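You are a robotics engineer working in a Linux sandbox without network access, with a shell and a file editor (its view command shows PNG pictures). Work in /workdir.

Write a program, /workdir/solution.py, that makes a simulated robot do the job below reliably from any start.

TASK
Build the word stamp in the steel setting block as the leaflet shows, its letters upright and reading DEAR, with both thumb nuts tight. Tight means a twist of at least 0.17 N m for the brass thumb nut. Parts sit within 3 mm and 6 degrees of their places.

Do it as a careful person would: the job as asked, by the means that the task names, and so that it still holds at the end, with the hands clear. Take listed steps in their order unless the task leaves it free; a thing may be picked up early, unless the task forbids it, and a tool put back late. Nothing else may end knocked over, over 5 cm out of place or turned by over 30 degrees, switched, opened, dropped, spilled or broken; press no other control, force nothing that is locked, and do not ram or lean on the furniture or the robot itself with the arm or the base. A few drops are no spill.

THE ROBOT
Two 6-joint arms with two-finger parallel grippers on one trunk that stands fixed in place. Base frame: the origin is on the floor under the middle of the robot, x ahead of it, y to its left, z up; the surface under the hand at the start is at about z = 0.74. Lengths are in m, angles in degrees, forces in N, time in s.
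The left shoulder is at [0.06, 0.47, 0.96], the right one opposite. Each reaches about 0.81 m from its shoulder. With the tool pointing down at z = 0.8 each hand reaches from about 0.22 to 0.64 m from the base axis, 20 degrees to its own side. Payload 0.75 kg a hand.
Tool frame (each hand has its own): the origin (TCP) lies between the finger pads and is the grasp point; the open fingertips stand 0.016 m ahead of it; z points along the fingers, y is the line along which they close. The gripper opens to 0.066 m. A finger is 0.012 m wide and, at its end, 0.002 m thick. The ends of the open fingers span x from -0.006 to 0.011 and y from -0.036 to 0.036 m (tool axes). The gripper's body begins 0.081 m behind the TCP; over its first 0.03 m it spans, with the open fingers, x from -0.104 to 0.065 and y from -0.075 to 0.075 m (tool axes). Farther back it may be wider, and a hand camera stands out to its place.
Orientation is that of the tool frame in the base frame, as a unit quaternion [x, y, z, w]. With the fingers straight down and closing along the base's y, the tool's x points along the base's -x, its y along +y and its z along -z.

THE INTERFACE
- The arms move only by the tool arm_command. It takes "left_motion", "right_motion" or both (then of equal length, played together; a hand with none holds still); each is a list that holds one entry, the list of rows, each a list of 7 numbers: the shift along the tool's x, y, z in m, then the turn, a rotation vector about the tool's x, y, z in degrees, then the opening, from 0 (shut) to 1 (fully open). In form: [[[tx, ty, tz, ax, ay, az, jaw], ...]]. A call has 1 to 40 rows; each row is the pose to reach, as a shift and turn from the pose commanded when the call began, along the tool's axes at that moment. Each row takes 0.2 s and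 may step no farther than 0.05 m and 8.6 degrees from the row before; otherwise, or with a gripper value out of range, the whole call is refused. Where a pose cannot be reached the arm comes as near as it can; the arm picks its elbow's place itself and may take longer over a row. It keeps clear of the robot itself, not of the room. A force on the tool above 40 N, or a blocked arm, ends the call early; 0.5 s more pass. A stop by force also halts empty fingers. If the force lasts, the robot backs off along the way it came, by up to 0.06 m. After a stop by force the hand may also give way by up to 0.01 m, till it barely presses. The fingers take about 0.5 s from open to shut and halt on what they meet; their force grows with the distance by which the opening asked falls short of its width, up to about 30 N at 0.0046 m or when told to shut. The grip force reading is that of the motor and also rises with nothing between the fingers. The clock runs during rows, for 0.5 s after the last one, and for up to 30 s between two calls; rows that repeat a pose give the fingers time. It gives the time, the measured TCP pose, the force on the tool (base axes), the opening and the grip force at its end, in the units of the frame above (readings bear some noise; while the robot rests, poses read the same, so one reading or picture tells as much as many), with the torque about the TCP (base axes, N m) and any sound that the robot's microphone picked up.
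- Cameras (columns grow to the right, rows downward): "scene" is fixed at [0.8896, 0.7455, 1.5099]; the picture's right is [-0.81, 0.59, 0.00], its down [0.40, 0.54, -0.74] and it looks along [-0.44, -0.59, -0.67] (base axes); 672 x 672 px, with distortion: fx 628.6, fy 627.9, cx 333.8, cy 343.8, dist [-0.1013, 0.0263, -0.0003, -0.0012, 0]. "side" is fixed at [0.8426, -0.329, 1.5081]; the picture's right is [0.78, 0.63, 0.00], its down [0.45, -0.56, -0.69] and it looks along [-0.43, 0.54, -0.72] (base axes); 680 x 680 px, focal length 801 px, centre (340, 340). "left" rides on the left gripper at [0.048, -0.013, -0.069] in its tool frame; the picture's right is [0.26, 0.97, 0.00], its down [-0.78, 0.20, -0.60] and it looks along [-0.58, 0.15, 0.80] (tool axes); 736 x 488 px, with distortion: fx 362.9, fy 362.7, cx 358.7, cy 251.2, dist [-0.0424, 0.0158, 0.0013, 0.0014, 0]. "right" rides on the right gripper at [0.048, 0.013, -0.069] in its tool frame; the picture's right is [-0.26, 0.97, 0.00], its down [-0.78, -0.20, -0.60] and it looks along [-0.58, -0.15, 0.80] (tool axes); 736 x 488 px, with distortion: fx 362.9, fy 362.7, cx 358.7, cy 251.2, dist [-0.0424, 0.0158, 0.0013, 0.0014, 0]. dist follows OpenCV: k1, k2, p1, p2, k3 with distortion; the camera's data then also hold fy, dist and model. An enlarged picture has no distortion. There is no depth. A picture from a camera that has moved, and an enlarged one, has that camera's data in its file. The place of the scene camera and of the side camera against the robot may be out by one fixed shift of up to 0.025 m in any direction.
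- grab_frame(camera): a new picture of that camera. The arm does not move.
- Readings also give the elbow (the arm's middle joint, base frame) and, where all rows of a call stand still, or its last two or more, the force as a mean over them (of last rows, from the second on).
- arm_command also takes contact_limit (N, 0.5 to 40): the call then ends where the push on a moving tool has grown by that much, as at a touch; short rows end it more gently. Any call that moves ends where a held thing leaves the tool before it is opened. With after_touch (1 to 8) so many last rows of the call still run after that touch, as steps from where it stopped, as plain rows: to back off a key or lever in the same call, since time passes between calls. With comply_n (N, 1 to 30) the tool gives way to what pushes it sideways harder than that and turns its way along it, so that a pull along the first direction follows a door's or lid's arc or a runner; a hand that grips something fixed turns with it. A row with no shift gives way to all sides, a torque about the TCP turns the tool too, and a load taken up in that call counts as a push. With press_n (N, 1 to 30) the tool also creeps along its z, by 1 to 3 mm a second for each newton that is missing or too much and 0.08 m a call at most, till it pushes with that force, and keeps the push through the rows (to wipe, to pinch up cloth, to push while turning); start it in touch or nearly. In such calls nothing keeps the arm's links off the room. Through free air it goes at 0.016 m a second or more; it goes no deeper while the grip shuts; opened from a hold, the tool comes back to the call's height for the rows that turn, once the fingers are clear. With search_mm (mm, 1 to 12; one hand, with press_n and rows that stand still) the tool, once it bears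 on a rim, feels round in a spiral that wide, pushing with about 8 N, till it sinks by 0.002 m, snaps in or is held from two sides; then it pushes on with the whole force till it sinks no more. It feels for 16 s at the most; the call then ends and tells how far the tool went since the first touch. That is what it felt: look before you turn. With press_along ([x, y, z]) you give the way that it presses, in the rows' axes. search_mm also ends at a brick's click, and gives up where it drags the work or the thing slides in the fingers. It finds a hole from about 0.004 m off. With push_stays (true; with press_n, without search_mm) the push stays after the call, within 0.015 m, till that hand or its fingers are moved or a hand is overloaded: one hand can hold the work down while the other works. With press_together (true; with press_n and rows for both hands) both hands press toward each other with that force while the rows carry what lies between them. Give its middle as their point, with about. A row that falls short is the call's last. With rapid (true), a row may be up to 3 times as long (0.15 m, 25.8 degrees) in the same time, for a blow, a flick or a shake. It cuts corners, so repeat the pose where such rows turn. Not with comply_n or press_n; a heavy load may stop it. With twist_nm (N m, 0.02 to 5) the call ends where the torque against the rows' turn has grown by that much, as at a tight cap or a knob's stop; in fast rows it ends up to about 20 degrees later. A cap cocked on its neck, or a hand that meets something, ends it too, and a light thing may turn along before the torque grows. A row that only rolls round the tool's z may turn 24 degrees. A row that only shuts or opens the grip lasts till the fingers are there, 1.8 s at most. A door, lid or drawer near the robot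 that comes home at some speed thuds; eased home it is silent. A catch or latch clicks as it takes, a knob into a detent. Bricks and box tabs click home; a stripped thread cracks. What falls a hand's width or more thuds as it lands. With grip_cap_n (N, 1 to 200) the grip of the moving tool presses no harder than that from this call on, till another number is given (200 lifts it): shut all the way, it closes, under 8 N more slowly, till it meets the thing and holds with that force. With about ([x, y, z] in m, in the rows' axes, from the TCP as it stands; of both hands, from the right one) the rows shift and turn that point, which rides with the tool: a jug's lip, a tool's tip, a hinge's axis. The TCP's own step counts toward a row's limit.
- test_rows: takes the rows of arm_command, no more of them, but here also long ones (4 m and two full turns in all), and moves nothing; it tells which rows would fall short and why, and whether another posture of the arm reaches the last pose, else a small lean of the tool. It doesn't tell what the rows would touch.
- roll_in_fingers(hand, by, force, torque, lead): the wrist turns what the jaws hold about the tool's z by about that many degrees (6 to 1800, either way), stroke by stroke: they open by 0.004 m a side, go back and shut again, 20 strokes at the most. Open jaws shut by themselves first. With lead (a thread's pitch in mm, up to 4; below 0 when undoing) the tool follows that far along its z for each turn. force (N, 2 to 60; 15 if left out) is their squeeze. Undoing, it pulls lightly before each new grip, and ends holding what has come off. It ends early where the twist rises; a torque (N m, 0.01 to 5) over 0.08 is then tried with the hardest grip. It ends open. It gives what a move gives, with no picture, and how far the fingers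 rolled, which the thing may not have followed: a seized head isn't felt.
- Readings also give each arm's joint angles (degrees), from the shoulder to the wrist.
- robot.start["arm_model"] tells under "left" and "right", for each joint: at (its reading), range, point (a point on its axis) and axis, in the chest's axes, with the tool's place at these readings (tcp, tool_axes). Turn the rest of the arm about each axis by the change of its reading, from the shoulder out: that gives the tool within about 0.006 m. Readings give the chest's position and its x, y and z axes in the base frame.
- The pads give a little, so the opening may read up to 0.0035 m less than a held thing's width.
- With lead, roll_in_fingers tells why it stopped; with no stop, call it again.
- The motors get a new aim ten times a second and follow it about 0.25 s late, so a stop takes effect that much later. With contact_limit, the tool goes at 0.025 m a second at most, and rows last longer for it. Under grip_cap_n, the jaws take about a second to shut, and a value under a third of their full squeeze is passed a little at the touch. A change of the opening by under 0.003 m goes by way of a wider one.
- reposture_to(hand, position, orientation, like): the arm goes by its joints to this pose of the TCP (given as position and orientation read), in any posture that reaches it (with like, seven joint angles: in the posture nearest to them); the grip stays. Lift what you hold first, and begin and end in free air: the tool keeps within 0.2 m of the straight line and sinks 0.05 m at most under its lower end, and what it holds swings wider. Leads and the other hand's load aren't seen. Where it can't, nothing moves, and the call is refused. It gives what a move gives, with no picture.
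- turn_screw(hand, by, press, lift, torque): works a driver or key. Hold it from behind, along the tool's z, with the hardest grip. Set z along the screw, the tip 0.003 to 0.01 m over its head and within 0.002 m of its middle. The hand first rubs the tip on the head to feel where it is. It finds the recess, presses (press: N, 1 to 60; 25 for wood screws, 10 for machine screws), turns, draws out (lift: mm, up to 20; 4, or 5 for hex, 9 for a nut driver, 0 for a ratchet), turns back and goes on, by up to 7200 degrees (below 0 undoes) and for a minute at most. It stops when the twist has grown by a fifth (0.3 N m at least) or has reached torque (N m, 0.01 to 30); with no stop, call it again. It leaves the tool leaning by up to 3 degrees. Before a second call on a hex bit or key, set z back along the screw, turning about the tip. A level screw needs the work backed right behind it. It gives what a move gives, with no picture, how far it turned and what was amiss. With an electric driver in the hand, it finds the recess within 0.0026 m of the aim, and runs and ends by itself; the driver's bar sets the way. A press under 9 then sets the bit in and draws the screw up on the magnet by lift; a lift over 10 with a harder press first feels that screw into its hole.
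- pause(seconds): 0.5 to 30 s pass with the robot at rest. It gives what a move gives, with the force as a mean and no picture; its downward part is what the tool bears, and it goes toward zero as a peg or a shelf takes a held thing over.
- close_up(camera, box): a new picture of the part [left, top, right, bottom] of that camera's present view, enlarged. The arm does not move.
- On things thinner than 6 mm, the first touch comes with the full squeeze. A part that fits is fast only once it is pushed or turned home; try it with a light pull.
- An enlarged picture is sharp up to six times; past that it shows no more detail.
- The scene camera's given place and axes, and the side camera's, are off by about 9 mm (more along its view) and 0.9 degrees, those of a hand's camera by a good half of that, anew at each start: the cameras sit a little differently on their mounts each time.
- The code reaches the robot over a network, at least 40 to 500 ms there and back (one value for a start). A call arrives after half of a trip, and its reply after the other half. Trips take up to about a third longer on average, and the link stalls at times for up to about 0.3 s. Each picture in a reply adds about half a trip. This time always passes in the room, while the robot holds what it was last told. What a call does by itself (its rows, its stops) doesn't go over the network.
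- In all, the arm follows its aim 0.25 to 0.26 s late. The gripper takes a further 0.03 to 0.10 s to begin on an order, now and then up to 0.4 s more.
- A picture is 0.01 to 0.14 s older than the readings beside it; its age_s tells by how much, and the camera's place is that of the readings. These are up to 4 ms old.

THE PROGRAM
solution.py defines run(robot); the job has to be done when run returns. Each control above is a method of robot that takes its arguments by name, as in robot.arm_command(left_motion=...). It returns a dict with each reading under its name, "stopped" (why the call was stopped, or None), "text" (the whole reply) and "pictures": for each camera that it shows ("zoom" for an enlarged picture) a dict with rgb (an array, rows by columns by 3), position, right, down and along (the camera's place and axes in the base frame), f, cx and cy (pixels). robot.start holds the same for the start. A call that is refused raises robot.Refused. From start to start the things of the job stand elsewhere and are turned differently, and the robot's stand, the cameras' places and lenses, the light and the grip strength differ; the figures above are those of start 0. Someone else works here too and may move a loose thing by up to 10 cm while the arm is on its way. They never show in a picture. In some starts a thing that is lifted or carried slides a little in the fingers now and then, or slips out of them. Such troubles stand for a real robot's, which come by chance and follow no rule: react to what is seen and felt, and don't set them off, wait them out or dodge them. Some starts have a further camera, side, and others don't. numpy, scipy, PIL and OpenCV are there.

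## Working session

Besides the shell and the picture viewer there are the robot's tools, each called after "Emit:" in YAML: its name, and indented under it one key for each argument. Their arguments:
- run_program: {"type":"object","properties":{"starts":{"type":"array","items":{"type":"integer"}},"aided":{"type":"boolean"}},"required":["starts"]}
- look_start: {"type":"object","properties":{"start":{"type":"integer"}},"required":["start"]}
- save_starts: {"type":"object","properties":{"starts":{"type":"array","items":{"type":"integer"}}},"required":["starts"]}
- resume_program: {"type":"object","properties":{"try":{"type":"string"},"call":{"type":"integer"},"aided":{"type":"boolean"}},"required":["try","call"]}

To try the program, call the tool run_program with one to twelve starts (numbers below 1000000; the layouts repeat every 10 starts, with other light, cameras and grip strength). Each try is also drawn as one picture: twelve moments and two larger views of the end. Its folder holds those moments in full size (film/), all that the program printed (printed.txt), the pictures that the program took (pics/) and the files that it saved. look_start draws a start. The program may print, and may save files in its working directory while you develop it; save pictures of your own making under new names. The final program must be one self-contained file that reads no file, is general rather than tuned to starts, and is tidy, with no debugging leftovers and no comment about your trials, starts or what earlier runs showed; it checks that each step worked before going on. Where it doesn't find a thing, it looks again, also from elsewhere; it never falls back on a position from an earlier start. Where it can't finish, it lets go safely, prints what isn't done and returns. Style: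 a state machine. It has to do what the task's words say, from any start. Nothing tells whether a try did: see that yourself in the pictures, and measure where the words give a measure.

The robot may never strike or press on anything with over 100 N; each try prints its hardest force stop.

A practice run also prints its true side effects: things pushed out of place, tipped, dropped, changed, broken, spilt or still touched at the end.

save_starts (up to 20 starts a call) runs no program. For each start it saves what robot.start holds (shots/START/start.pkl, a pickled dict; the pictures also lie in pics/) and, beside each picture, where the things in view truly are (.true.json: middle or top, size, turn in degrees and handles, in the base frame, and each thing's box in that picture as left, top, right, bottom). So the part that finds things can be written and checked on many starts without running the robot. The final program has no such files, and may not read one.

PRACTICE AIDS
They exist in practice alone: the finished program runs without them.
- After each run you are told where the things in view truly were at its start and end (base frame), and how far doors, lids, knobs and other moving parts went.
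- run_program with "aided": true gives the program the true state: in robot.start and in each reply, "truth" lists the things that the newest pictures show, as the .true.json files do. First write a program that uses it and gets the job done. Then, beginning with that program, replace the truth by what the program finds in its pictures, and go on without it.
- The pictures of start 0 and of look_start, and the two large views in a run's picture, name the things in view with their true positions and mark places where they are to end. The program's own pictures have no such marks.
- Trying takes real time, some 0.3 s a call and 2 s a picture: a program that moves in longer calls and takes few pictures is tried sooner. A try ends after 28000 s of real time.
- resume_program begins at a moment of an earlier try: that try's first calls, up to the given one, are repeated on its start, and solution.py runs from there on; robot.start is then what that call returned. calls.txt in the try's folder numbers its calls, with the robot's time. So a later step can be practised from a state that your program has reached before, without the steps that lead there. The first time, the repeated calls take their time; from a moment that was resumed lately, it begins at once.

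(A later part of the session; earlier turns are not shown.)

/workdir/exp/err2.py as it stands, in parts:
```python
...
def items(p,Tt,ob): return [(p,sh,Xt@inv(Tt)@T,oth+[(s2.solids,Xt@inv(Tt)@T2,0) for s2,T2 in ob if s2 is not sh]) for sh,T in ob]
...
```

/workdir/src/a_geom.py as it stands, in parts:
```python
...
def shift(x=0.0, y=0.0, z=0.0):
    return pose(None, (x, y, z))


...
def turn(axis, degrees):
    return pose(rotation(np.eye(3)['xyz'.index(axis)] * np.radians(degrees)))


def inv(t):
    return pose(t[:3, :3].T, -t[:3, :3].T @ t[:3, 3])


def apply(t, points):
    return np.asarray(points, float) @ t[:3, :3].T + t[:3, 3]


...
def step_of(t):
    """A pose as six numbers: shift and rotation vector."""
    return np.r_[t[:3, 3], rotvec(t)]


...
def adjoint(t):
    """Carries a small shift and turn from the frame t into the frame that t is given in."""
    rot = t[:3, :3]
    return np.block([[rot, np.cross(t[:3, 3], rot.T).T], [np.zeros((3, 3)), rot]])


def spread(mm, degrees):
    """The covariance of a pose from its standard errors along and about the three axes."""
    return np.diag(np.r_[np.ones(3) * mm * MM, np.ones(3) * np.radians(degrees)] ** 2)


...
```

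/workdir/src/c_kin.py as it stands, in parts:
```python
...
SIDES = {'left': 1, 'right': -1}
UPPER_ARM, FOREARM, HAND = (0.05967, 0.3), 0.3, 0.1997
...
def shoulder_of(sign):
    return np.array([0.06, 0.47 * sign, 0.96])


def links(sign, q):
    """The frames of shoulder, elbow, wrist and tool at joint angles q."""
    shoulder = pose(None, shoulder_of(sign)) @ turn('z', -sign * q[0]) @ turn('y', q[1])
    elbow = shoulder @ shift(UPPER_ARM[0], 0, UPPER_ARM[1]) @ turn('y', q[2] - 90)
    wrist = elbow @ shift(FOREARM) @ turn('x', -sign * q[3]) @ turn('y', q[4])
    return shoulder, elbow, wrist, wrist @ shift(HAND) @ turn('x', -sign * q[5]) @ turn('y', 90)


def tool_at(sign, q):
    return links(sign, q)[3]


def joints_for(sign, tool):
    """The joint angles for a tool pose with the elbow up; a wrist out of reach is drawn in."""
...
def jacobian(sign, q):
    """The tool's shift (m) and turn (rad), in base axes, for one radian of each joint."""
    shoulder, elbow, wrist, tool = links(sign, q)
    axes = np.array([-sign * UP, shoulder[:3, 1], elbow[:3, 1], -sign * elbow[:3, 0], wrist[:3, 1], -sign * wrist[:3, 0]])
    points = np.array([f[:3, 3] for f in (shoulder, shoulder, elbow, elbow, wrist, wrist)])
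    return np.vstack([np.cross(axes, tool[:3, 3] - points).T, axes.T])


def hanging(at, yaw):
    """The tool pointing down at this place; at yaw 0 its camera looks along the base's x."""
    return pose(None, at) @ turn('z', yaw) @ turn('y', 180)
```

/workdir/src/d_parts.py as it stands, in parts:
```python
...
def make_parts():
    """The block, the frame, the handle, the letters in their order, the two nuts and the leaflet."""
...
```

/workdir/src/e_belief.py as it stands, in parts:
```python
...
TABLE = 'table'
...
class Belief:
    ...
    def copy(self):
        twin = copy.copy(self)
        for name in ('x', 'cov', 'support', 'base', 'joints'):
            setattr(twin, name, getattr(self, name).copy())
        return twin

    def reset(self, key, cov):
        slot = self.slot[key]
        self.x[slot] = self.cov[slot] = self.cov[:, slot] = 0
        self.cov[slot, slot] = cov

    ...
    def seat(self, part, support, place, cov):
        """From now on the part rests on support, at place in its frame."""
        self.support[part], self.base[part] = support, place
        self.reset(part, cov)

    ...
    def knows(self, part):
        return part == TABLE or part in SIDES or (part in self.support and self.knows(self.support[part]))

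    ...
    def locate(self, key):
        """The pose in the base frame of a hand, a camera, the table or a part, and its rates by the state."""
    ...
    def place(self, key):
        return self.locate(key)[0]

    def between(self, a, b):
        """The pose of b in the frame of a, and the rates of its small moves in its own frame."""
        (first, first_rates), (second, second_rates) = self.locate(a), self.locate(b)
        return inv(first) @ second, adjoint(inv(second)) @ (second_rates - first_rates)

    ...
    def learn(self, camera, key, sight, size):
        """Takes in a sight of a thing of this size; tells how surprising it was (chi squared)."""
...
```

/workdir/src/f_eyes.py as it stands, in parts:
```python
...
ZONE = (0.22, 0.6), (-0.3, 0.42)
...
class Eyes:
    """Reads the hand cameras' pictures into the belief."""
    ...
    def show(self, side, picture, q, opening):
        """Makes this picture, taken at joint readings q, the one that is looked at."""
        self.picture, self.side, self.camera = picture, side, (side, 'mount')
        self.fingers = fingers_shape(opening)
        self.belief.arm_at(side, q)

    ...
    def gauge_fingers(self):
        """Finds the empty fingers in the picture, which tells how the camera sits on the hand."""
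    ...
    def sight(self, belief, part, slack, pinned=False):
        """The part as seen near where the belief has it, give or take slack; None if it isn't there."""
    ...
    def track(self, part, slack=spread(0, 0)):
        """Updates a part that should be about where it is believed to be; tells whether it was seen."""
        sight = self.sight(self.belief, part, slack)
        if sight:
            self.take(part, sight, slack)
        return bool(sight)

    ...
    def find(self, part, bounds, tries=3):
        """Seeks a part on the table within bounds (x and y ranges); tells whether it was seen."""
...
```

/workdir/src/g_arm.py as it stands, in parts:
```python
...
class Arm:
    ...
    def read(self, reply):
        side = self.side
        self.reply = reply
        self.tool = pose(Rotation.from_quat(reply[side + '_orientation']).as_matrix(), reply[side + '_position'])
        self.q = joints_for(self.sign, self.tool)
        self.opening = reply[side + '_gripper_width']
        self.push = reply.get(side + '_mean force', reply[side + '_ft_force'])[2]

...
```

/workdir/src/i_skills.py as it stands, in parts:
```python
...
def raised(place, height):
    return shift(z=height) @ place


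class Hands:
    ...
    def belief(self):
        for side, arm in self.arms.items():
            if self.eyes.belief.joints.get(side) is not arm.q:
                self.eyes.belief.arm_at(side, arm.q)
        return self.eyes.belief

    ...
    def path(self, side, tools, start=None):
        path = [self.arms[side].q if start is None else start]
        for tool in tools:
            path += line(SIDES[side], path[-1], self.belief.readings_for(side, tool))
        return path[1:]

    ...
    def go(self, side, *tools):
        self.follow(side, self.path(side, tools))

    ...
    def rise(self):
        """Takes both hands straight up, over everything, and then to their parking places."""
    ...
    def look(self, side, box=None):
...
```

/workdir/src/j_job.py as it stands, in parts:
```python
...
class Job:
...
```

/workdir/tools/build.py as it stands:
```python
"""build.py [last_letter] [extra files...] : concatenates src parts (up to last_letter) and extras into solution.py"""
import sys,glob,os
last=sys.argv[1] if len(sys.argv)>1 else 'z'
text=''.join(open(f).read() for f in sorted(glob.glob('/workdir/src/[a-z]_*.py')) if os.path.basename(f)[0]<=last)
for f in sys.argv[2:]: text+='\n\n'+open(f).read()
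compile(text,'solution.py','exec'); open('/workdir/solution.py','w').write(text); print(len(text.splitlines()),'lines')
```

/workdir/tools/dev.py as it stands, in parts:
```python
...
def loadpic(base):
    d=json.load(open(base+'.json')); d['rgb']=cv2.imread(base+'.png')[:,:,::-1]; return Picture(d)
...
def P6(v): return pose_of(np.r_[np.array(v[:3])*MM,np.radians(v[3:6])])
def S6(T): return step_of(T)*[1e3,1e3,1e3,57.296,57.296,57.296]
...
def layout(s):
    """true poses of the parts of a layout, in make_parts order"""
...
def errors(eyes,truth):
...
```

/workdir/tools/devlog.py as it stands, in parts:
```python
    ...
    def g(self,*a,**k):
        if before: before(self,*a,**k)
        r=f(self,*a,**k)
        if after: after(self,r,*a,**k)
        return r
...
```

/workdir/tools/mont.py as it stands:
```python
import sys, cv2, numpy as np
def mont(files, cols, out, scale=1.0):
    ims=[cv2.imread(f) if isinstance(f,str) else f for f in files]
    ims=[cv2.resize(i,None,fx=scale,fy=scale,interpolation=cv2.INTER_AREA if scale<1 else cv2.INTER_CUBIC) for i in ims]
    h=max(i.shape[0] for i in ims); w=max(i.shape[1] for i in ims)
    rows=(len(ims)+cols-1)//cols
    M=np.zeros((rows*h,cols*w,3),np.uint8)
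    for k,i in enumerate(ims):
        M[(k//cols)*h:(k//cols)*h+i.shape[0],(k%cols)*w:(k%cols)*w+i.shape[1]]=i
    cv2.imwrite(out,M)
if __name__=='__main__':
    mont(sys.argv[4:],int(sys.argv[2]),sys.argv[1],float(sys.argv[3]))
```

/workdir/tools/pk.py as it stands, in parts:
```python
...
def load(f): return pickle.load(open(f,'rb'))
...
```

View /workdir/view/a.png

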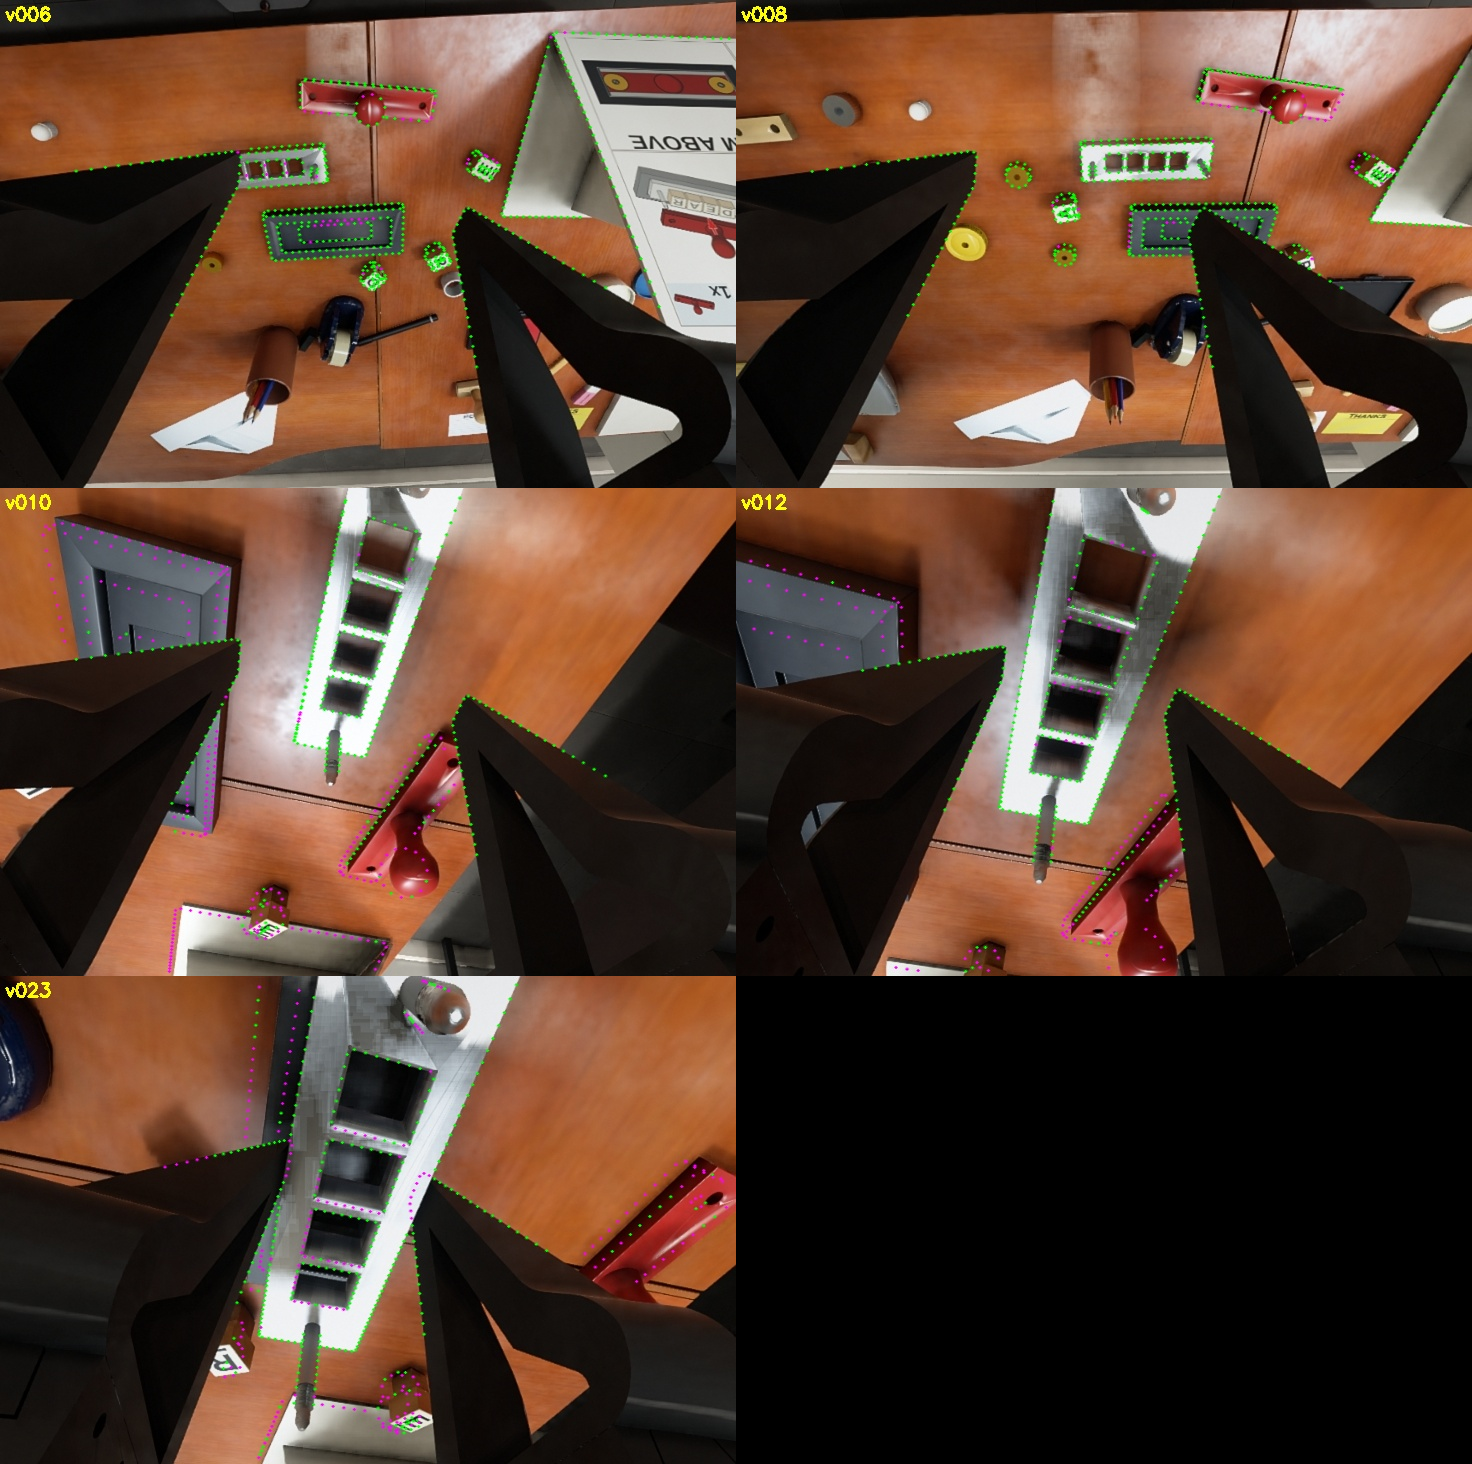

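```bash
cd /workdir && cat >> tools/dev.py <<'EOF'
PARTS=make_parts()
def restore(run,n):
    """Eyes as they were just after look n of a run (before tracking)"""
    d=pickle.load(open(f'{run}/v{n:03d}.pkl','rb')); ix=lambda k:PARTS[k] if isinstance(k,int) else k
    E=Eyes(PARTS,{}); B=E.belief; B.x,B.cov,B.joints=d['x'],d['cov'],d['joints']
    B.support={ix(k):ix(v) for k,v in d['support'].items()}; B.base={ix(k):v for k,v in d['base'].items()}
    f=glob.glob(f'{run}/pics/{n:03d}_*.json'); f=[x for x in f if d['side'] in x or 'zoom' in x][0]
    E.show(d['side'],loadpic(f[:-5]),B.joints[d['side']],d['opening']); E.bare=np.unpackbits(d['bare'])[:E.bare.size].reshape(E.bare.shape)>0
    E.truth=d['truth']; return E
def looks(run): return sorted(int(os.path.basename(f)[1:-4]) for f in glob.glob(run+'/v*.pkl'))
EOF
cat > exp/t_cal.py <<'EOF'
exec(open('/workdir/tools/dev.py').read())
run=sys.argv[1]; s=int(run.split('start')[1]); truth=layout(s)
for n in looks(run)[:int(sys.argv[2])]:
    E=restore(run,n); B=E.belief; side=E.side; sg=SIDES[side]
    print(n,'belief offsets',np.degrees(B.x[B.slot[side,'joints']]),'sd',np.degrees(np.sqrt(np.diag(B.cov)[B.slot[side,'joints']])),'mount',B.x[B.slot[side,'mount']]*[1e3,1e3,1e3,57,57,57],'table %.1f'%(B.x[B.slot[TABLE]][2]*1e3))
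    mount=B.between(side,E.camera)[0]
    F=Eyes(PARTS,{side:mount}); C=F.belief; F.show(side,E.picture,B.joints[side],.066); F.fingers=E.fingers
    C.reset((side,'mount'),spread(.01,.001)); C.reset(TABLE,spread(.01,.001)); C.reset((side,'joints'),np.diag(np.radians([2,2,2,5,2,6])**2))
    C.x[C.slot[side,'joints']]=prev if 'prev' in globals() else B.x[B.slot[side,'joints']]
    for p,t in zip(PARTS,truth): C.seat(p,TABLE,shift(z=-.74)@t,spread((.3,.3,.01),(.01,.01,.3)))
    seen=[p.name[-3:] for p in PARTS[:-1] if F.track(p)]
    C=F.belief; prev=C.x[C.slot[side,'joints']].copy()
    print('    true offsets',B.joints[side].round(0),C.joints[side]*0+joints_for(sg,C.place(side))-C.joints[side],'true-read',(C.place(side)-tool_at(sg,C.joints[side]))[:3,3]*1e3,seen)
EOF
python exp/t_cal.py runs/015_start49 4
```

```text
Traceback (most recent call last):
  File "/workdir/exp/t_cal.py", line 4, in <module>
    E=restore(run,n); B=E.belief; side=E.side; sg=SIDES[side]
  File "<string>", line 55, in restore
IndexError: list index out of range
```

```bash
cd /workdir && ls runs/015_start49/pics runs/015_start49/*.pkl; cat runs/015_start49/calls.txt | head -14
```

```text
runs/015_start49/v006.pkl
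runs/015_start49/v008.pkl
runs/015_start49/v010.pkl
runs/015_start49/v012.pkl
runs/015_start49/v023.pkl

runs/015_start49/pics:
000_left.json
000_left.png
000_right.json
000_right.png
000_scene.json
000_scene.png
000_side.json
000_side.png
007_left.json
007_left.png
010_left.json
010_left.png
013_left.json
013_left.png
015_left.json
015_left.png
029_left.json
029_left.png
1 1.1 s reposture_to
2 2.5 s reposture_to
3 4.0 s reposture_to
4 6.7 s reposture_to
5 10.1 s arm_command
6 10.3 s grab_frame
7 30.1 s arm_command
8 30.4 s grab_frame
9 42.0 s arm_command
10 42.2 s grab_frame
11 45.2 s arm_command
12 45.6 s grab_frame
13 48.1 s arm_command
14 49.5 s arm_command
```

```bash
cd /workdir && python - <<'EOF'
p='/workdir/tools/dev.py'; s=open(p).read()
s=s.replace("""f=glob.glob(f'{run}/pics/{n:03d}_*.json'); f=[x for x in f if d['side'] in x or 'zoom' in x][0]""","""f=sorted((x for x in glob.glob(f'{run}/pics/*.json') if '/000_' not in x and 'true' not in x),key=lambda x:int(os.path.basename(x).split('_')[0]))[looks(run).index(n)]""")
open(p,'w').write(s)
EOF
python exp/t_cal.py runs/015_start49 4
```

```text
6 belief offsets [0. 0. 0. 0. 0. 0.] sd [1.  0.6 0.6 3.5 0.6 4.5] mount [ 3.02  0.6  -8.6  -0.46  0.32  0.09] table 0.0
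    true offsets [52. -1. 95. -0. 86. 37.] [-0.61  0.69 -0.66  0.68  2.43 -3.36] true-read [-1.98  4.73 -0.66] ['ock', 'ame', 'dle', 'r D', 'r E', 'r R', 'nut']
8 belief offsets [ 0.04  0.27  0.49  0.28  1.77 -1.94] sd [0.91 0.43 0.47 0.36 0.37 2.78] mount [ 2.71  0.85 -8.63 -0.31  0.5   0.2 ] table -2.7
    true offsets [63. 22. 66. -0. 89. 50.] [-0.84  0.54 -0.68  0.86  2.54 -3.72] true-read [ 0.85  7.12 -1.12] ['ock', 'ame', 'dle', 'r E', 'r A', 'nut', 'nut']
10 belief offsets [-0.04  0.57  0.15  0.66  1.95 -3.21] sd [0.82 0.31 0.41 0.28 0.34 0.47] mount [ 2.57  0.65 -8.64 -0.43  0.57  0.23] table -3.2
    true offsets [ 51.  34.  86.  -1.  57. 144.] [-1.19  0.59 -0.99  0.54  2.8  -3.69] true-read [ 3.24  9.44 -0.72] ['ock', 'ame', 'dle']
12 belief offsets [-0.04  0.29  0.4   0.76  1.95 -3.17] sd [0.82 0.25 0.37 0.2  0.32 0.45] mount [ 2.59  0.7  -8.64 -0.4   0.56  0.23] table -3.4
    true offsets [ 52.  39.  87.  -1.  52. 145.] [-1.36  0.42 -0.8   0.75  2.65 -3.88] true-read [ 3.9  10.12 -0.31] ['ame', 'dle']
```

```bash
cd /workdir && sed -i 's/^JOINT_DOUBT = .*/JOINT_DOUBT = np.array([1.0, 0.8, 0.8, 3.0, 3.0, 4.5])/' src/e_belief.py && cat > exp/t_replay.py <<'EOF'
exec(open('/workdir/tools/dev.py').read())
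run=sys.argv[1]; s=int(run.split('start')[1]); truth=layout(s); F=None; g=set()
for n in looks(run)[:int(sys.argv[2])]:
    E=restore(run,n); side=E.side
    if F is None: F=Eyes(PARTS,{s:E.belief.base[s,'mount'] for s in SIDES})
    F.show(side,E.picture,E.belief.joints[side],.066); F.fingers=E.fingers; out=''
    if side not in g and F.gauge_fingers(): g.add(side)
    for p in PARTS[-1:]+PARTS[:-1]:
        if F.belief.knows(p):
            si=F.sight(F.belief,p,spread(0,0))
            if si: out+=' %s %.0f'%(p.name[-3:],F.belief.learn(F.camera,p,si,p.look.size))
        elif n<9: F.find(p,ZONE if p is not PARTS[-1] else ((.25,.55),(.3,.8)))
    B=F.belief
    print(n,out,'\n   offsets',np.degrees(B.x[B.slot[side,'joints']]),'mount',B.x[B.slot[side,'mount']]*[1e3,1e3,1e3,57,57,57],'wander',B.x[B.slot[side,'wander']]*[1e3,1e3,1e3,57,57,57],'table %.1f'%(B.x[B.slot[TABLE]][2]*1e3)); print('   ',errors(F,truth))
EOF
python exp/t_replay.py runs/015_start49 4
```

```text
6  
   offsets [ 0.09 -0.01 -0.01  0.82  2.97 -1.54] mount [ 3.01  0.63 -8.61 -0.44  0.33  0.1 ] wander [ 0.   -0.    0.02  0.01  0.01 -0.  ] table -0.3
    -8.5,6.7,1 | -7.1,4.9,1 | -8.9,3.9,1 | -8.7,7.6,1 | -11.3,5.3,0 | -- | -10.4,7.2,2 | -- | -- | -15.9,-4.9,1
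8  ock 3 ame 2 dle 2 r E 3 
   offsets [-0.05  0.58 -0.62  0.95  3.04 -3.08] mount [ 2.99  0.56 -8.62 -0.49  0.33  0.11] wander [ 0.02  0.25 -0.21 -0.    0.01 -0.03] table -0.7
    -7.4,-0.3,-0 | -7.5,-0.1,-1 | -6.8,0.5,0 | -6.6,-0.8,-0 | -6.5,0.5,-1 | -8.6,-0.3,-0 | -6.5,-0.6,1 | -8.3,0.1,-0 | -8.6,-0.3,-0 | -5.1,-9.7,-1
10  let 3 ock 11 ame 19 dle 19 
   offsets [-0.08  0.48 -0.94  0.95  3.57 -3.32] mount [ 3.26  0.58 -8.71 -0.46  0.16  0.01] wander [ 0.99  0.29  0.16  0.09 -0.09  0.07] table 0.7
    -8.4,-1.0,-1 | -9.1,-0.4,-1 | -8.1,0.5,-0 | -7.5,-1.8,-0 | -6.9,0.3,-1 | -10.3,-1.0,-1 | -7.0,-1.5,1 | -10.2,-0.6,-0 | -10.3,-1.3,-0 | -4.0,-9.6,-1
12  ame 5 dle 6 
   offsets [-0.14  0.44 -0.87  0.98  3.48 -3.38] mount [ 3.2   0.61 -8.72 -0.44  0.19  0.02] wander [ 1.05  0.51  0.21  0.02 -0.06 -0.01] table 0.4
    -8.4,-0.9,-1 | -9.0,-0.3,-1 | -8.2,0.6,-0 | -7.6,-1.6,-0 | -7.1,0.4,-1 | -10.1,-0.9,-0 | -7.1,-1.3,1 | -10.0,-0.5,-0 | -10.2,-1.1,-0 | -4.3,-9.5,-1
```

```bash
cd /workdir && cat > exp/c1.py <<'EOF'
def _run(robot):
    J=Job(robot); H=J.hands; H.rise(); rng=np.random.default_rng(1)
    for at,yaw in (((0.28,0.19,1.04),-15),((0.27,0.05,1.02),-15)):
        H.go('left',hanging(at,yaw)); H.look('left')
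    k=0
    while k<26:
        yaw=rng.choice([-95,-15,80,80,-95]); at=np.array([rng.uniform(.30,.49),rng.uniform(0,.22),rng.uniform(.85,.92)])
        T=hanging(at,yaw+rng.uniform(-15,15))@turn('y',rng.choice([0,0,0,15,-15]))
        ahead=at-T[:3,0]*.07
        if np.linalg.norm(apply(T,(0,0,-HAND))-shoulder_of(1))>.595 or np.hypot(ahead[0]-.4,ahead[1]-.14)>.09: continue
        H.go('left',raised(T,.02),T); H.look('left'); k+=1
EOF
python tools/build.py z tools/devlog.py exp/c1.py
```

```text
1640 lines
```

Emit:
run_program:
  starts: [49,59,69,48]

```text
start 49: the program ran to its end; ended at 176 s after 66 calls; force stops 0; side effects: none; picture: runs/016_start49/film.png
truly, at the start (base frame, m): steel setting block middle [0.455, 0.17, 0.748], turned -90.0 degrees; letter frame middle [0.369, 0.102, 0.765], turned -89.0 degrees; letter block middle [0.516, 0.213, 0.756], turned -138.0 degrees; letter block middle [0.376, 0.332, 0.756], turned 151.0 degrees; letter block middle [0.418, 0.019, 0.756], turned -170.0 degrees; letter block middle [0.492, 0.293, 0.756], turned 28.0 degrees; red stamp handle middle [0.307, 0.214, 0.768], turned -98.0 degrees; brass thumb nut middle [0.383, -0.03, 0.747], turned 19.0 degrees; brass thumb nut middle [0.489, 0.012, 0.747], turned -103.0 degrees; white end cap middle [0.315, -0.115, 0.75], turned 90.0 degrees; teal cipher disc middle [0.39, -0.105, 0.746], turned 12.0 degrees; yellow cipher disc middle [0.47, -0.105, 0.746], turned 137.0 degrees; red cipher disc middle [0.39, -0.185, 0.746], turned -176.0 degrees; steel knurled nut middle [0.312, -0.19, 0.747], turned 90.0 degrees; purple cipher disc middle [0.47, -0.185, 0.746], turned -82.0 degrees; pencil middle [0.621, 0.06, 0.827], turned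 91.0 degrees
truly, at the end (base frame, m): steel setting block middle [0.455, 0.17, 0.748], turned -90.0 degrees; letter frame middle [0.369, 0.102, 0.765], turned -89.0 degrees; letter block middle [0.516, 0.213, 0.756], turned -138.0 degrees; letter block middle [0.376, 0.332, 0.756], turned 151.0 degrees; letter block middle [0.418, 0.019, 0.756], turned -170.0 degrees; letter block middle [0.492, 0.293, 0.756], turned 28.0 degrees; red stamp handle middle [0.307, 0.214, 0.768], turned -98.0 degrees; brass thumb nut middle [0.383, -0.03, 0.747], turned 19.0 degrees; brass thumb nut middle [0.489, 0.012, 0.747], turned -103.0 degrees; tape spool middle [0.617, 0.161, 0.784], turned 160.0 degrees; tape roll middle [0.621, 0.16, 0.783], turned 160.0 degrees; colored pencil middle [0.621, 0.077, 0.827], turned 89.0 degrees; colored pencil middle [0.621, 0.069, 0.826], turned 90.0 degrees; pencil middle [0.621, 0.06, 0.827], turned 91.0 degrees; tape dispenser middle [0.618, 0.161, 0.768], turned 160.0 degrees; used-up tape core middle [0.545, 0.32, 0.749], turned 90.0 degrees
truly, parts that move: ink pad lid turns from 0 (shut) to 178 (open) degrees: 178 at the start, 178 to 178 on the way, 178 at the end

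start 59: the program ran to its end; ended at 190 s after 66 calls; force stops 0; side effects: none; picture: runs/016_start59/film.png
truly, at the start (base frame, m): steel setting block middle [0.455, 0.17, 0.748], turned -90.0 degrees; letter frame middle [0.369, 0.102, 0.765], turned -89.0 degrees; letter block middle [0.516, 0.213, 0.756], turned -138.0 degrees; letter block middle [0.376, 0.332, 0.756], turned 151.0 degrees; letter block middle [0.418, 0.019, 0.756], turned -170.0 degrees; letter block middle [0.492, 0.293, 0.756], turned 28.0 degrees; red stamp handle middle [0.307, 0.214, 0.768], turned -98.0 degrees; brass thumb nut middle [0.383, -0.03, 0.747], turned 19.0 degrees; brass thumb nut middle [0.489, 0.012, 0.747], turned -103.0 degrees; teal cipher disc middle [0.39, -0.105, 0.746], turned 12.0 degrees; white end cap middle [0.315, -0.115, 0.75], turned 90.0 degrees; yellow cipher disc middle [0.47, -0.105, 0.746], turned 137.0 degrees; red cipher disc middle [0.39, -0.185, 0.746], turned -176.0 degrees; steel knurled nut middle [0.312, -0.19, 0.747], turned 90.0 degrees; purple cipher disc middle [0.47, -0.185, 0.746], turned -82.0 degrees; stamp leaflet middle [0.367, 0.587, 0.873], turned -94.0 degrees
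truly, at the end (base frame, m): steel setting block middle [0.455, 0.17, 0.748], turned -90.0 degrees; letter frame middle [0.369, 0.102, 0.765], turned -89.0 degrees; letter block middle [0.516, 0.213, 0.756], turned -138.0 degrees; letter block middle [0.376, 0.332, 0.756], turned 151.0 degrees; letter block middle [0.418, 0.019, 0.756], turned -170.0 degrees; letter block middle [0.492, 0.293, 0.756], turned 28.0 degrees; red stamp handle middle [0.307, 0.214, 0.768], turned -98.0 degrees; brass thumb nut middle [0.383, -0.03, 0.747], turned 19.0 degrees; brass thumb nut middle [0.489, 0.012, 0.747], turned -103.0 degrees; tape spool middle [0.617, 0.161, 0.784], turned 160.0 degrees; tape roll middle [0.621, 0.16, 0.783], turned 160.0 degrees; colored pencil middle [0.621, 0.077, 0.827], turned 89.0 degrees; colored pencil middle [0.621, 0.069, 0.826], turned 90.0 degrees; pencil middle [0.621, 0.06, 0.827], turned 91.0 degrees; tape dispenser middle [0.618, 0.161, 0.768], turned 160.0 degrees; used-up tape core middle [0.545, 0.32, 0.749], turned 90.0 degrees
truly, parts that move: ink pad lid turns from 0 (shut) to 178 (open) degrees: 178 at the start, 178 to 178 on the way, 178 at the end

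start 69: the program ran to its end; ended at 169 s after 66 calls; force stops 0; side effects: none; picture: runs/016_start69/film.png
truly, at the start (base frame, m): steel setting block middle [0.455, 0.17, 0.748], turned -90.0 degrees; letter frame middle [0.369, 0.102, 0.765], turned -89.0 degrees; letter block middle [0.516, 0.213, 0.756], turned -138.0 degrees; letter block middle [0.376, 0.332, 0.756], turned 151.0 degrees; letter block middle [0.418, 0.019, 0.756], turned -170.0 degrees; letter block middle [0.492, 0.293, 0.756], turned 28.0 degrees; red stamp handle middle [0.307, 0.214, 0.768], turned -98.0 degrees; brass thumb nut middle [0.383, -0.03, 0.747], turned 19.0 degrees; brass thumb nut middle [0.489, 0.012, 0.747], turned -103.0 degrees; white end cap middle [0.315, -0.115, 0.75], turned 90.0 degrees; teal cipher disc middle [0.39, -0.105, 0.746], turned 12.0 degrees; steel knurled nut middle [0.312, -0.19, 0.747], turned 90.0 degrees; red cipher disc middle [0.39, -0.185, 0.746], turned -176.0 degrees; yellow cipher disc middle [0.47, -0.105, 0.746], turned 137.0 degrees; purple cipher disc middle [0.47, -0.185, 0.746], turned -82.0 degrees; used-up tape core middle [0.545, 0.32, 0.749], turned 90.0 degrees
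truly, at the end (base frame, m): steel setting block middle [0.455, 0.17, 0.748], turned -90.0 degrees; letter frame middle [0.369, 0.102, 0.765], turned -89.0 degrees; letter block middle [0.516, 0.213, 0.756], turned -138.0 degrees; letter block middle [0.376, 0.332, 0.756], turned 151.0 degrees; letter block middle [0.418, 0.019, 0.756], turned -170.0 degrees; letter block middle [0.492, 0.293, 0.756], turned 28.0 degrees; red stamp handle middle [0.307, 0.214, 0.768], turned -98.0 degrees; brass thumb nut middle [0.383, -0.03, 0.747], turned 19.0 degrees; brass thumb nut middle [0.489, 0.012, 0.747], turned -103.0 degrees; tape spool middle [0.617, 0.161, 0.784], turned 160.0 degrees; tape roll middle [0.621, 0.16, 0.783], turned 160.0 degrees; colored pencil middle [0.621, 0.077, 0.827], turned 89.0 degrees; colored pencil middle [0.621, 0.069, 0.826], turned 90.0 degrees; pencil middle [0.621, 0.06, 0.827], turned 91.0 degrees; tape dispenser middle [0.618, 0.161, 0.768], turned 160.0 degrees; used-up tape core middle [0.545, 0.32, 0.749], turned 90.0 degrees
truly, parts that move: ink pad lid turns from 0 (shut) to 178 (open) degrees: 178 at the start, 178 to 178 on the way, 178 at the end

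start 48: the program ran to its end; ended at 174 s after 66 calls; force stops 0; side effects: none; picture: runs/016_start48/film.png
truly, at the start (base frame, m): steel setting block middle [0.426, 0.14, 0.748], turned -123.0 degrees; letter frame middle [0.292, -0.003, 0.765], turned -77.0 degrees; letter block middle [0.395, 0.329, 0.756], turned 22.0 degrees; letter block middle [0.502, 0.303, 0.756], turned -89.0 degrees; letter block middle [0.32, 0.335, 0.756], turned -1.0 degrees; letter block middle [0.418, 0.258, 0.756], turned 48.0 degrees; red stamp handle middle [0.299, 0.215, 0.768], turned -84.0 degrees; brass thumb nut middle [0.412, 0.015, 0.747], turned -77.0 degrees; brass thumb nut middle [0.517, -0.003, 0.747], turned 36.0 degrees; stamp leaflet middle [0.367, 0.595, 0.873], turned -91.0 degrees; white end cap middle [0.315, -0.115, 0.75], turned 90.0 degrees; teal cipher disc middle [0.39, -0.105, 0.746], turned 12.0 degrees; steel knurled nut middle [0.312, -0.19, 0.747], turned 90.0 degrees; used-up tape core middle [0.545, 0.32, 0.749], turned 90.0 degrees; red cipher disc middle [0.39, -0.185, 0.746], turned -176.0 degrees; yellow cipher disc middle [0.47, -0.105, 0.746], turned 137.0 degrees
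truly, at the end (base frame, m): steel setting block middle [0.426, 0.14, 0.748], turned -123.0 degrees; letter frame middle [0.292, -0.003, 0.765], turned -77.0 degrees; letter block middle [0.395, 0.329, 0.756], turned 22.0 degrees; letter block middle [0.502, 0.303, 0.756], turned -89.0 degrees; letter block middle [0.32, 0.335, 0.756], turned -1.0 degrees; letter block middle [0.418, 0.258, 0.756], turned 48.0 degrees; red stamp handle middle [0.299, 0.215, 0.768], turned -84.0 degrees; brass thumb nut middle [0.412, 0.015, 0.747], turned -77.0 degrees; brass thumb nut middle [0.517, -0.003, 0.747], turned 36.0 degrees; colored pencil middle [0.621, 0.077, 0.827], turned 89.0 degrees; tape spool middle [0.617, 0.162, 0.784], turned 160.0 degrees; tape roll middle [0.621, 0.16, 0.783], turned 160.0 degrees; colored pencil middle [0.621, 0.069, 0.826], turned 90.0 degrees; pencil middle [0.621, 0.061, 0.827], turned 91.0 degrees; tape dispenser middle [0.618, 0.162, 0.768], turned 160.0 degrees; teal cipher disc middle [0.39, -0.105, 0.746], turned 12.0 degrees
truly, parts that move: ink pad lid turns from 0 (shut) to 178 (open) degrees: 178 at the start, 178 to 178 on the way, 178 at the end
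```

```bash
cd /workdir && cat > exp/c1a.py <<'EOF'
exec(open('/workdir/tools/dev.py').read())
run=sys.argv[1]; s=int(run.split('start')[1]); truth=layout(s); F=None; side='left'
Es=[restore(run,n) for n in looks(run)]
mount=Es[-1].belief.between(side,(side,'mount'))[0]
F=Eyes(PARTS,{side:mount}); C=F.belief
C.reset((side,'mount'),spread(.001,.0001)); C.reset(TABLE,spread(.001,.0001))
for p,t in zip(PARTS,truth): C.seat(p,TABLE,shift(z=-.74)@t,spread((.3,.3,.01),(.01,.01,.4)))
out=[]
for rep in range(2):
  for E in Es:
    F.show(side,E.picture,E.belief.joints[side],.066); F.fingers=E.fingers; C=F.belief
    if rep or E is not Es[0]: C.reset((side,'wander'),spread(3,1))
    seen=[]
    for p in PARTS[:-1]:
        si=F.sight(C,p,spread(0,0))
        if si: seen.append('%s %.0f'%(p.name[-3:],C.learn(F.camera,p,si,p.look.size)))
    if rep:
        T,R=C.locate(F.camera); R=adjoint(inv(T))@R
        out.append((C.joints[side],T,R@C.cov@R.T,seen))
print(errors(F,truth))
pickle.dump((out,Es[0].belief.base[side,'mount'],mount),open(run+'/cams.pkl','wb'))
for o in out[:28:4]: print(o[3],np.sqrt(np.diag(o[2]))*[1e3,1e3,1e3,57,57,57])
EOF
(python exp/c1a.py runs/016_start49; python exp/c1a.py runs/016_start59) > /tmp/1.txt & (python exp/c1a.py runs/016_start69; python exp/c1a.py runs/016_start48) > /tmp/2.txt; wait; cat /tmp/1.txt /tmp/2.txt
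cat > exp/c1b.py <<'EOF'
exec(open('/workdir/tools/dev.py').read())
from scipy.optimize import least_squares
def grav(q):
    sh,el,wr,to=links(1,q); J=jacobian(1,q); out=np.zeros(6)
    for k,(m,p) in enumerate(((1.5,(sh[:3,3]+el[:3,3])/2),(1.0,(el[:3,3]+wr[:3,3])/2),(1.0,apply(to,(-.01,0,-.11))))):
        for j in range((2,4,6)[k]): out[j]+=m*9.8*(J[2,j]+np.cross(J[3:,j],p-to[:3,3])[2])
    return out
for run in sorted(glob.glob('runs/016_*')):
    out,nominal,gauged=pickle.load(open(run+'/cams.pkl','rb')); print(run,'gauged',S6(inv(nominal)@gauged))
    Q=np.array([o[0] for o in out]); G=np.array([grav(q) for q in Q]); W=np.sign(np.diff(np.vstack([Q[:1],Q]),axis=0))
    for name,use in (('joints+mount','jm'),('+base','jmb'),('+grav','jmg'),('+backlash','jmw'),('+gain','jms'),('+grav+base','jmgb'),('+grav+back','jmgw'),('all','jmgbws')):
        def res(x,raw=False):
            P={k:np.zeros(6) for k in 'jmbgws'}; P.update({k:x[6*i:6*i+6] for i,k in enumerate(use)}); r=[]
            for (q,T,cov,_),g,w in zip(out,G,W):
                M=P6(P['b']*[1,1,1,0,0,0])@shift(.06,.47,.96)@P6(P['b']*[0,0,0,1,1,0])@shift(-.06,-.47,-.96)@tool_at(1,q+P['j']-P['g']*g+P['w']*w+P['s']*(q-Q.mean(0))/100)@nominal@P6(P['m']); d=step_of(inv(T)@M)
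                r.append(S6(inv(T@inv(nominal))@M@inv(nominal)) if raw else np.linalg.solve(np.linalg.cholesky(cov+spread(.15,.04)),d))
            return np.array(r) if raw else np.r_[np.concatenate(r),x*.02]
        f=least_squares(res,np.zeros(6*len(use)),loss='soft_l1',f_scale=2)
        print('  %-12s chi %.2f tcp rms'%(name,np.sqrt((f.fun**2).mean())),np.sqrt((res(f.x,True)[2:]**2).mean(0)),*(['\n       ']+['%s %s'%(k,f.x[6*i:6*i+6]) for i,k in enumerate(use)] if use in('jm','jmg','jmw') else []))
EOF
python exp/c1b.py
```

```text
-0.1,-0.1,-0 | 0.0,0.1,-0 | 0.1,0.5,0 | 0.4,0.1,0 | -0.2,-0.0,-0 | -0.5,0.1,0 | -0.3,-0.0,-0 | 0.1,-0.2,-0 | 0.4,-0.3,-0 | -0.0,0.0,0
['ock 0', 'ame 1', 'dle 4', 'r D 1', 'r E 1', 'r R 1', 'nut 1'] [1.04 1.26 0.33 0.17 0.14 0.07]
['ock 2', 'ame 5', 'r D 5', 'r A 1', 'nut 1', 'nut 2'] [0.62 0.77 0.28 0.15 0.13 0.09]
['ock 0', 'ame 1', 'dle 2', 'r E 2', 'r R 0'] [0.5  0.52 0.23 0.1  0.1  0.07]
['ock 0', 'ame 3', 'dle 5', 'r E 1', 'r R 0'] [0.47 0.48 0.2  0.11 0.11 0.06]
['ock 1', 'ame 6', 'dle 5', 'r D 9', 'nut 3', 'nut 2'] [0.36 0.36 0.21 0.08 0.08 0.06]
['ock 3', 'ame 4', 'dle 5', 'r A 3', 'nut 2'] [0.42 0.34 0.23 0.09 0.1  0.08]
['ock 4', 'ame 6', 'dle 9', 'r A 1', 'nut 0'] [0.39 0.34 0.24 0.07 0.09 0.07]
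-0.2,-0.1,-0 | 0.1,-0.1,-0 | 0.0,0.3,0 | 0.5,-0.1,0 | -0.3,0.1,-0 | -0.5,0.1,0 | -0.2,0.1,-0 | 0.1,-0.1,-0 | 0.2,-0.1,-0 | -0.0,0.0,0
['ock 1', 'ame 3', 'dle 3', 'r D 1', 'r E 3', 'r R 1', 'nut 2'] [1.03 1.22 0.34 0.17 0.14 0.07]
['ock 0', 'ame 15', 'r D 7', 'r A 1', 'nut 1'] [0.64 0.84 0.3  0.16 0.14 0.1 ]
['ock 1', 'ame 2', 'dle 2', 'r R 1'] [0.52 0.59 0.24 0.12 0.11 0.08]
['ock 1', 'ame 2', 'dle 5', 'r E 1', 'r R 1'] [0.46 0.48 0.2  0.11 0.11 0.06]
['ock 0', 'ame 4', 'dle 3', 'nut 1'] [0.38 0.43 0.25 0.1  0.09 0.06]
['ock 3', 'ame 4', 'dle 4', 'r A 3', 'nut 3'] [0.42 0.35 0.24 0.09 0.1  0.08]
['ock 2', 'ame 7', 'dle 8', 'r A 0', 'nut 0'] [0.38 0.33 0.25 0.07 0.09 0.07]
-0.2,-0.0,-0 | 0.0,0.1,-0 | -0.1,0.4,0 | 0.4,-0.0,0 | -0.2,-0.1,-0 | -0.5,0.1,0 | -0.3,0.0,-0 | 0.2,-0.2,0 | 0.4,-0.2,-0 | -0.0,0.0,0
['ock 0', 'ame 2', 'dle 3', 'r D 1', 'r E 2', 'r R 2'] [1.2  1.33 0.35 0.18 0.16 0.08]
['ock 1', 'ame 5', 'r D 2', 'r A 4', 'nut 1', 'nut 1'] [0.6  0.7  0.29 0.13 0.12 0.09]
['ock 1', 'ame 2', 'dle 3', 'r R 0'] [0.53 0.58 0.24 0.12 0.11 0.08]
['ock 1', 'ame 1', 'dle 5', 'r E 2', 'r R 0'] [0.49 0.49 0.2  0.11 0.12 0.06]
['ock 0', 'ame 7', 'dle 1', 'r D 3', 'r A 1', 'nut 1', 'nut 1'] [0.34 0.35 0.2  0.08 0.08 0.06]
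['ock 1', 'ame 2', 'dle 7', 'r A 1', 'nut 1'] [0.4  0.35 0.24 0.09 0.1  0.08]
['ock 4', 'ame 3', 'dle 18', 'r A 1', 'nut 2'] [0.38 0.35 0.23 0.07 0.09 0.07]
0.3,-0.3,0 | -0.0,0.2,0 | -0.3,-0.3,-0 | -0.1,0.4,0 | -0.2,0.0,-0 | 0.4,0.1,0 | -0.0,0.3,0 | -0.2,-0.3,-0 | 0.1,-0.1,-0 | -0.0,0.0,0
['ock 2', 'ame 4', 'dle 5', 'r D 1', 'r A 1', 'r R 1'] [0.93 0.97 0.38 0.15 0.12 0.07]
['ock 1', 'ame 3', 'nut 1', 'nut 1'] [0.68 0.72 0.25 0.14 0.13 0.08]
['ock 0', 'dle 1', 'r D 0', 'r E 0', 'r A 1', 'r R 1'] [0.52 0.59 0.25 0.11 0.1  0.07]
['ock 0', 'dle 1', 'r D 1', 'r E 0', 'r A 0', 'r R 0'] [0.5  0.51 0.21 0.11 0.11 0.06]
['ock 0', 'ame 4', 'dle 6', 'nut 2'] [0.45 0.41 0.19 0.1  0.11 0.06]
['ock 0', 'ame 2', 'dle 3', 'nut 1'] [0.41 0.35 0.19 0.08 0.09 0.08]
['ock 0', 'ame 2', 'dle 5', 'r R 2', 'nut 0'] [0.37 0.32 0.19 0.07 0.09 0.06]
runs/016_start48 gauged [-1.51  1.64 -2.59 -0.33  0.11 -0.35]
  joints+mount chi 1.35 tcp rms [0.59 0.36 0.68 0.15 0.2  0.06] 
        j [ 0.63 -0.   -0.24 -1.5  -0.26  0.56] m [-0.69  1.9  -3.65 -0.08 -0.15 -0.08]
  +base        chi 1.05 tcp rms [0.59 0.34 0.59 0.13 0.21 0.05]
  +grav        chi 1.22 tcp rms [0.59 0.33 0.7  0.13 0.2  0.06] 
        j [ 0.62  0.36 -0.06 -1.49 -0.3   0.53] m [-0.65  2.09 -3.93 -0.09 -0.13 -0.1 ] g [-0.   -0.03 -0.04 -0.08  0.08 -8.29]
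  +backlash    chi 1.24 tcp rms [0.62 0.35 0.66 0.14 0.2  0.06] 
        j [ 0.63  0.03 -0.27 -1.49 -0.25  0.57] m [-0.66  1.98 -3.67 -0.08 -0.15 -0.07] w [-0.   -0.01  0.03  0.   -0.01 -0.01]
  +gain        chi 1.19 tcp rms [0.61 0.3  0.68 0.12 0.2  0.05]
  +grav+base   chi 1.02 tcp rms [0.59 0.34 0.59 0.12 0.21 0.05]
  +grav+back   chi 1.18 tcp rms [0.6  0.34 0.68 0.13 0.2  0.06]
  all          chi 0.95 tcp rms [0.58 0.35 0.57 0.12 0.2  0.04]
runs/016_start49 gauged [ 2.98  0.6  -8.61 -0.46  0.33  0.09]
  joints+mount chi 2.10 tcp rms [0.9  0.77 0.69 0.23 0.22 0.11] 
        j [-1.1   0.6  -1.05  0.89  2.92 -2.83] m [ 2.42  1.04 -8.29 -0.32 -0.18  0.88]
  +base        chi 1.13 tcp rms [0.53 0.63 0.62 0.24 0.22 0.06]
  +grav        chi 1.95 tcp rms [0.89 0.76 0.63 0.24 0.23 0.09] 
        j [-1.09  1.15 -1.06  0.89  2.78 -2.86] m [ 2.39  1.63 -9.27 -0.31 -0.13  0.86] g [-0.   -0.05  0.02 -0.38 -0.28 35.44]
  +backlash    chi 2.05 tcp rms [0.88 0.78 0.68 0.23 0.22 0.11] 
        j [-1.1   0.61 -1.06  0.89  2.93 -2.82] m [ 2.42  1.07 -8.31 -0.32 -0.18  0.88] w [-0.01 -0.    0.01  0.   -0.   -0.02]
  +gain        chi 1.94 tcp rms [0.86 0.79 0.65 0.24 0.22 0.09]
  +grav+base   chi 1.09 tcp rms [0.53 0.64 0.62 0.24 0.21 0.06]
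  +grav+back   chi 1.90 tcp rms [0.89 0.79 0.66 0.23 0.21 0.09]
  all          chi 1.01 tcp rms [0.54 0.64 0.61 0.23 0.2  0.05]
runs/016_start59 gauged [-0.01  0.26 -4.86  0.28 -0.53 -0.09]
  joints+mount chi 2.23 tcp rms [1.   0.81 0.79 0.24 0.24 0.12] 
        j [-0.88  0.9  -1.49  1.07  2.99 -2.64] m [ 1.5   1.57 -3.92  0.52 -1.2   0.78]
  +base        chi 1.10 tcp rms [0.49 0.7  0.6  0.26 0.23 0.07]
  +grav        chi 1.96 tcp rms [0.97 0.77 0.75 0.25 0.27 0.08] 
        j [-0.9   1.62 -1.5   1.1   2.78 -2.69] m [ 1.57  2.2  -5.05  0.5  -1.17  0.81] g [-0.   -0.07  0.03 -0.69 -0.14 87.98]
  +backlash    chi 2.09 tcp rms [0.94 0.79 0.77 0.24 0.24 0.11] 
        j [-0.89  0.94 -1.51  1.07  2.99 -2.62] m [ 1.53  1.73 -4.1   0.51 -1.22  0.8 ] w [-0.03 -0.02  0.    0.01 -0.02 -0.04]
  +gain        chi 1.88 tcp rms [0.85 0.81 0.79 0.26 0.26 0.09]
  +grav+base   chi 1.07 tcp rms [0.49 0.7  0.6  0.26 0.23 0.07]
  +grav+back   chi 1.88 tcp rms [0.94 0.78 0.77 0.25 0.26 0.09]
  all          chi 1.01 tcp rms [0.49 0.68 0.58 0.25 0.22 0.06]
runs/016_start69 gauged [-2.9   0.32 -8.55 -0.5   0.53  0.06]
  joints+mount chi 2.39 tcp rms [1.12 0.66 0.76 0.21 0.2  0.11] 
        j [-1.08  0.97 -1.63  0.99  2.95 -1.24] m [-1.04 -0.52 -9.   -0.62 -0.42  2.29]
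  +base        chi 1.07 tcp rms [0.49 0.55 0.59 0.21 0.2  0.07]
  +grav        chi 2.12 tcp rms [1.06 0.66 0.73 0.23 0.21 0.09] 
        j [-1.09  1.69 -1.45  1.03  2.76 -1.15] m [ -0.81   0.2  -10.15  -0.63  -0.46   2.42] g [-0.   -0.06 -0.02 -0.78  0.13 -1.15]
  +backlash    chi 2.22 tcp rms [1.02 0.68 0.73 0.21 0.2  0.11] 
        j [-1.09  1.02 -1.64  1.    2.91 -1.31] m [-1.1  -0.31 -9.3  -0.63 -0.37  2.22] w [-0.04 -0.03  0.    0.02 -0.03 -0.04]
  +gain        chi 1.99 tcp rms [0.88 0.69 0.75 0.23 0.2  0.07]
  +grav+base   chi 1.03 tcp rms [0.51 0.55 0.58 0.21 0.21 0.06]
  +grav+back   chi 2.05 tcp rms [1.02 0.67 0.74 0.23 0.19 0.09]
  all          chi 0.95 tcp rms [0.5  0.53 0.56 0.2  0.2  0.05]
```

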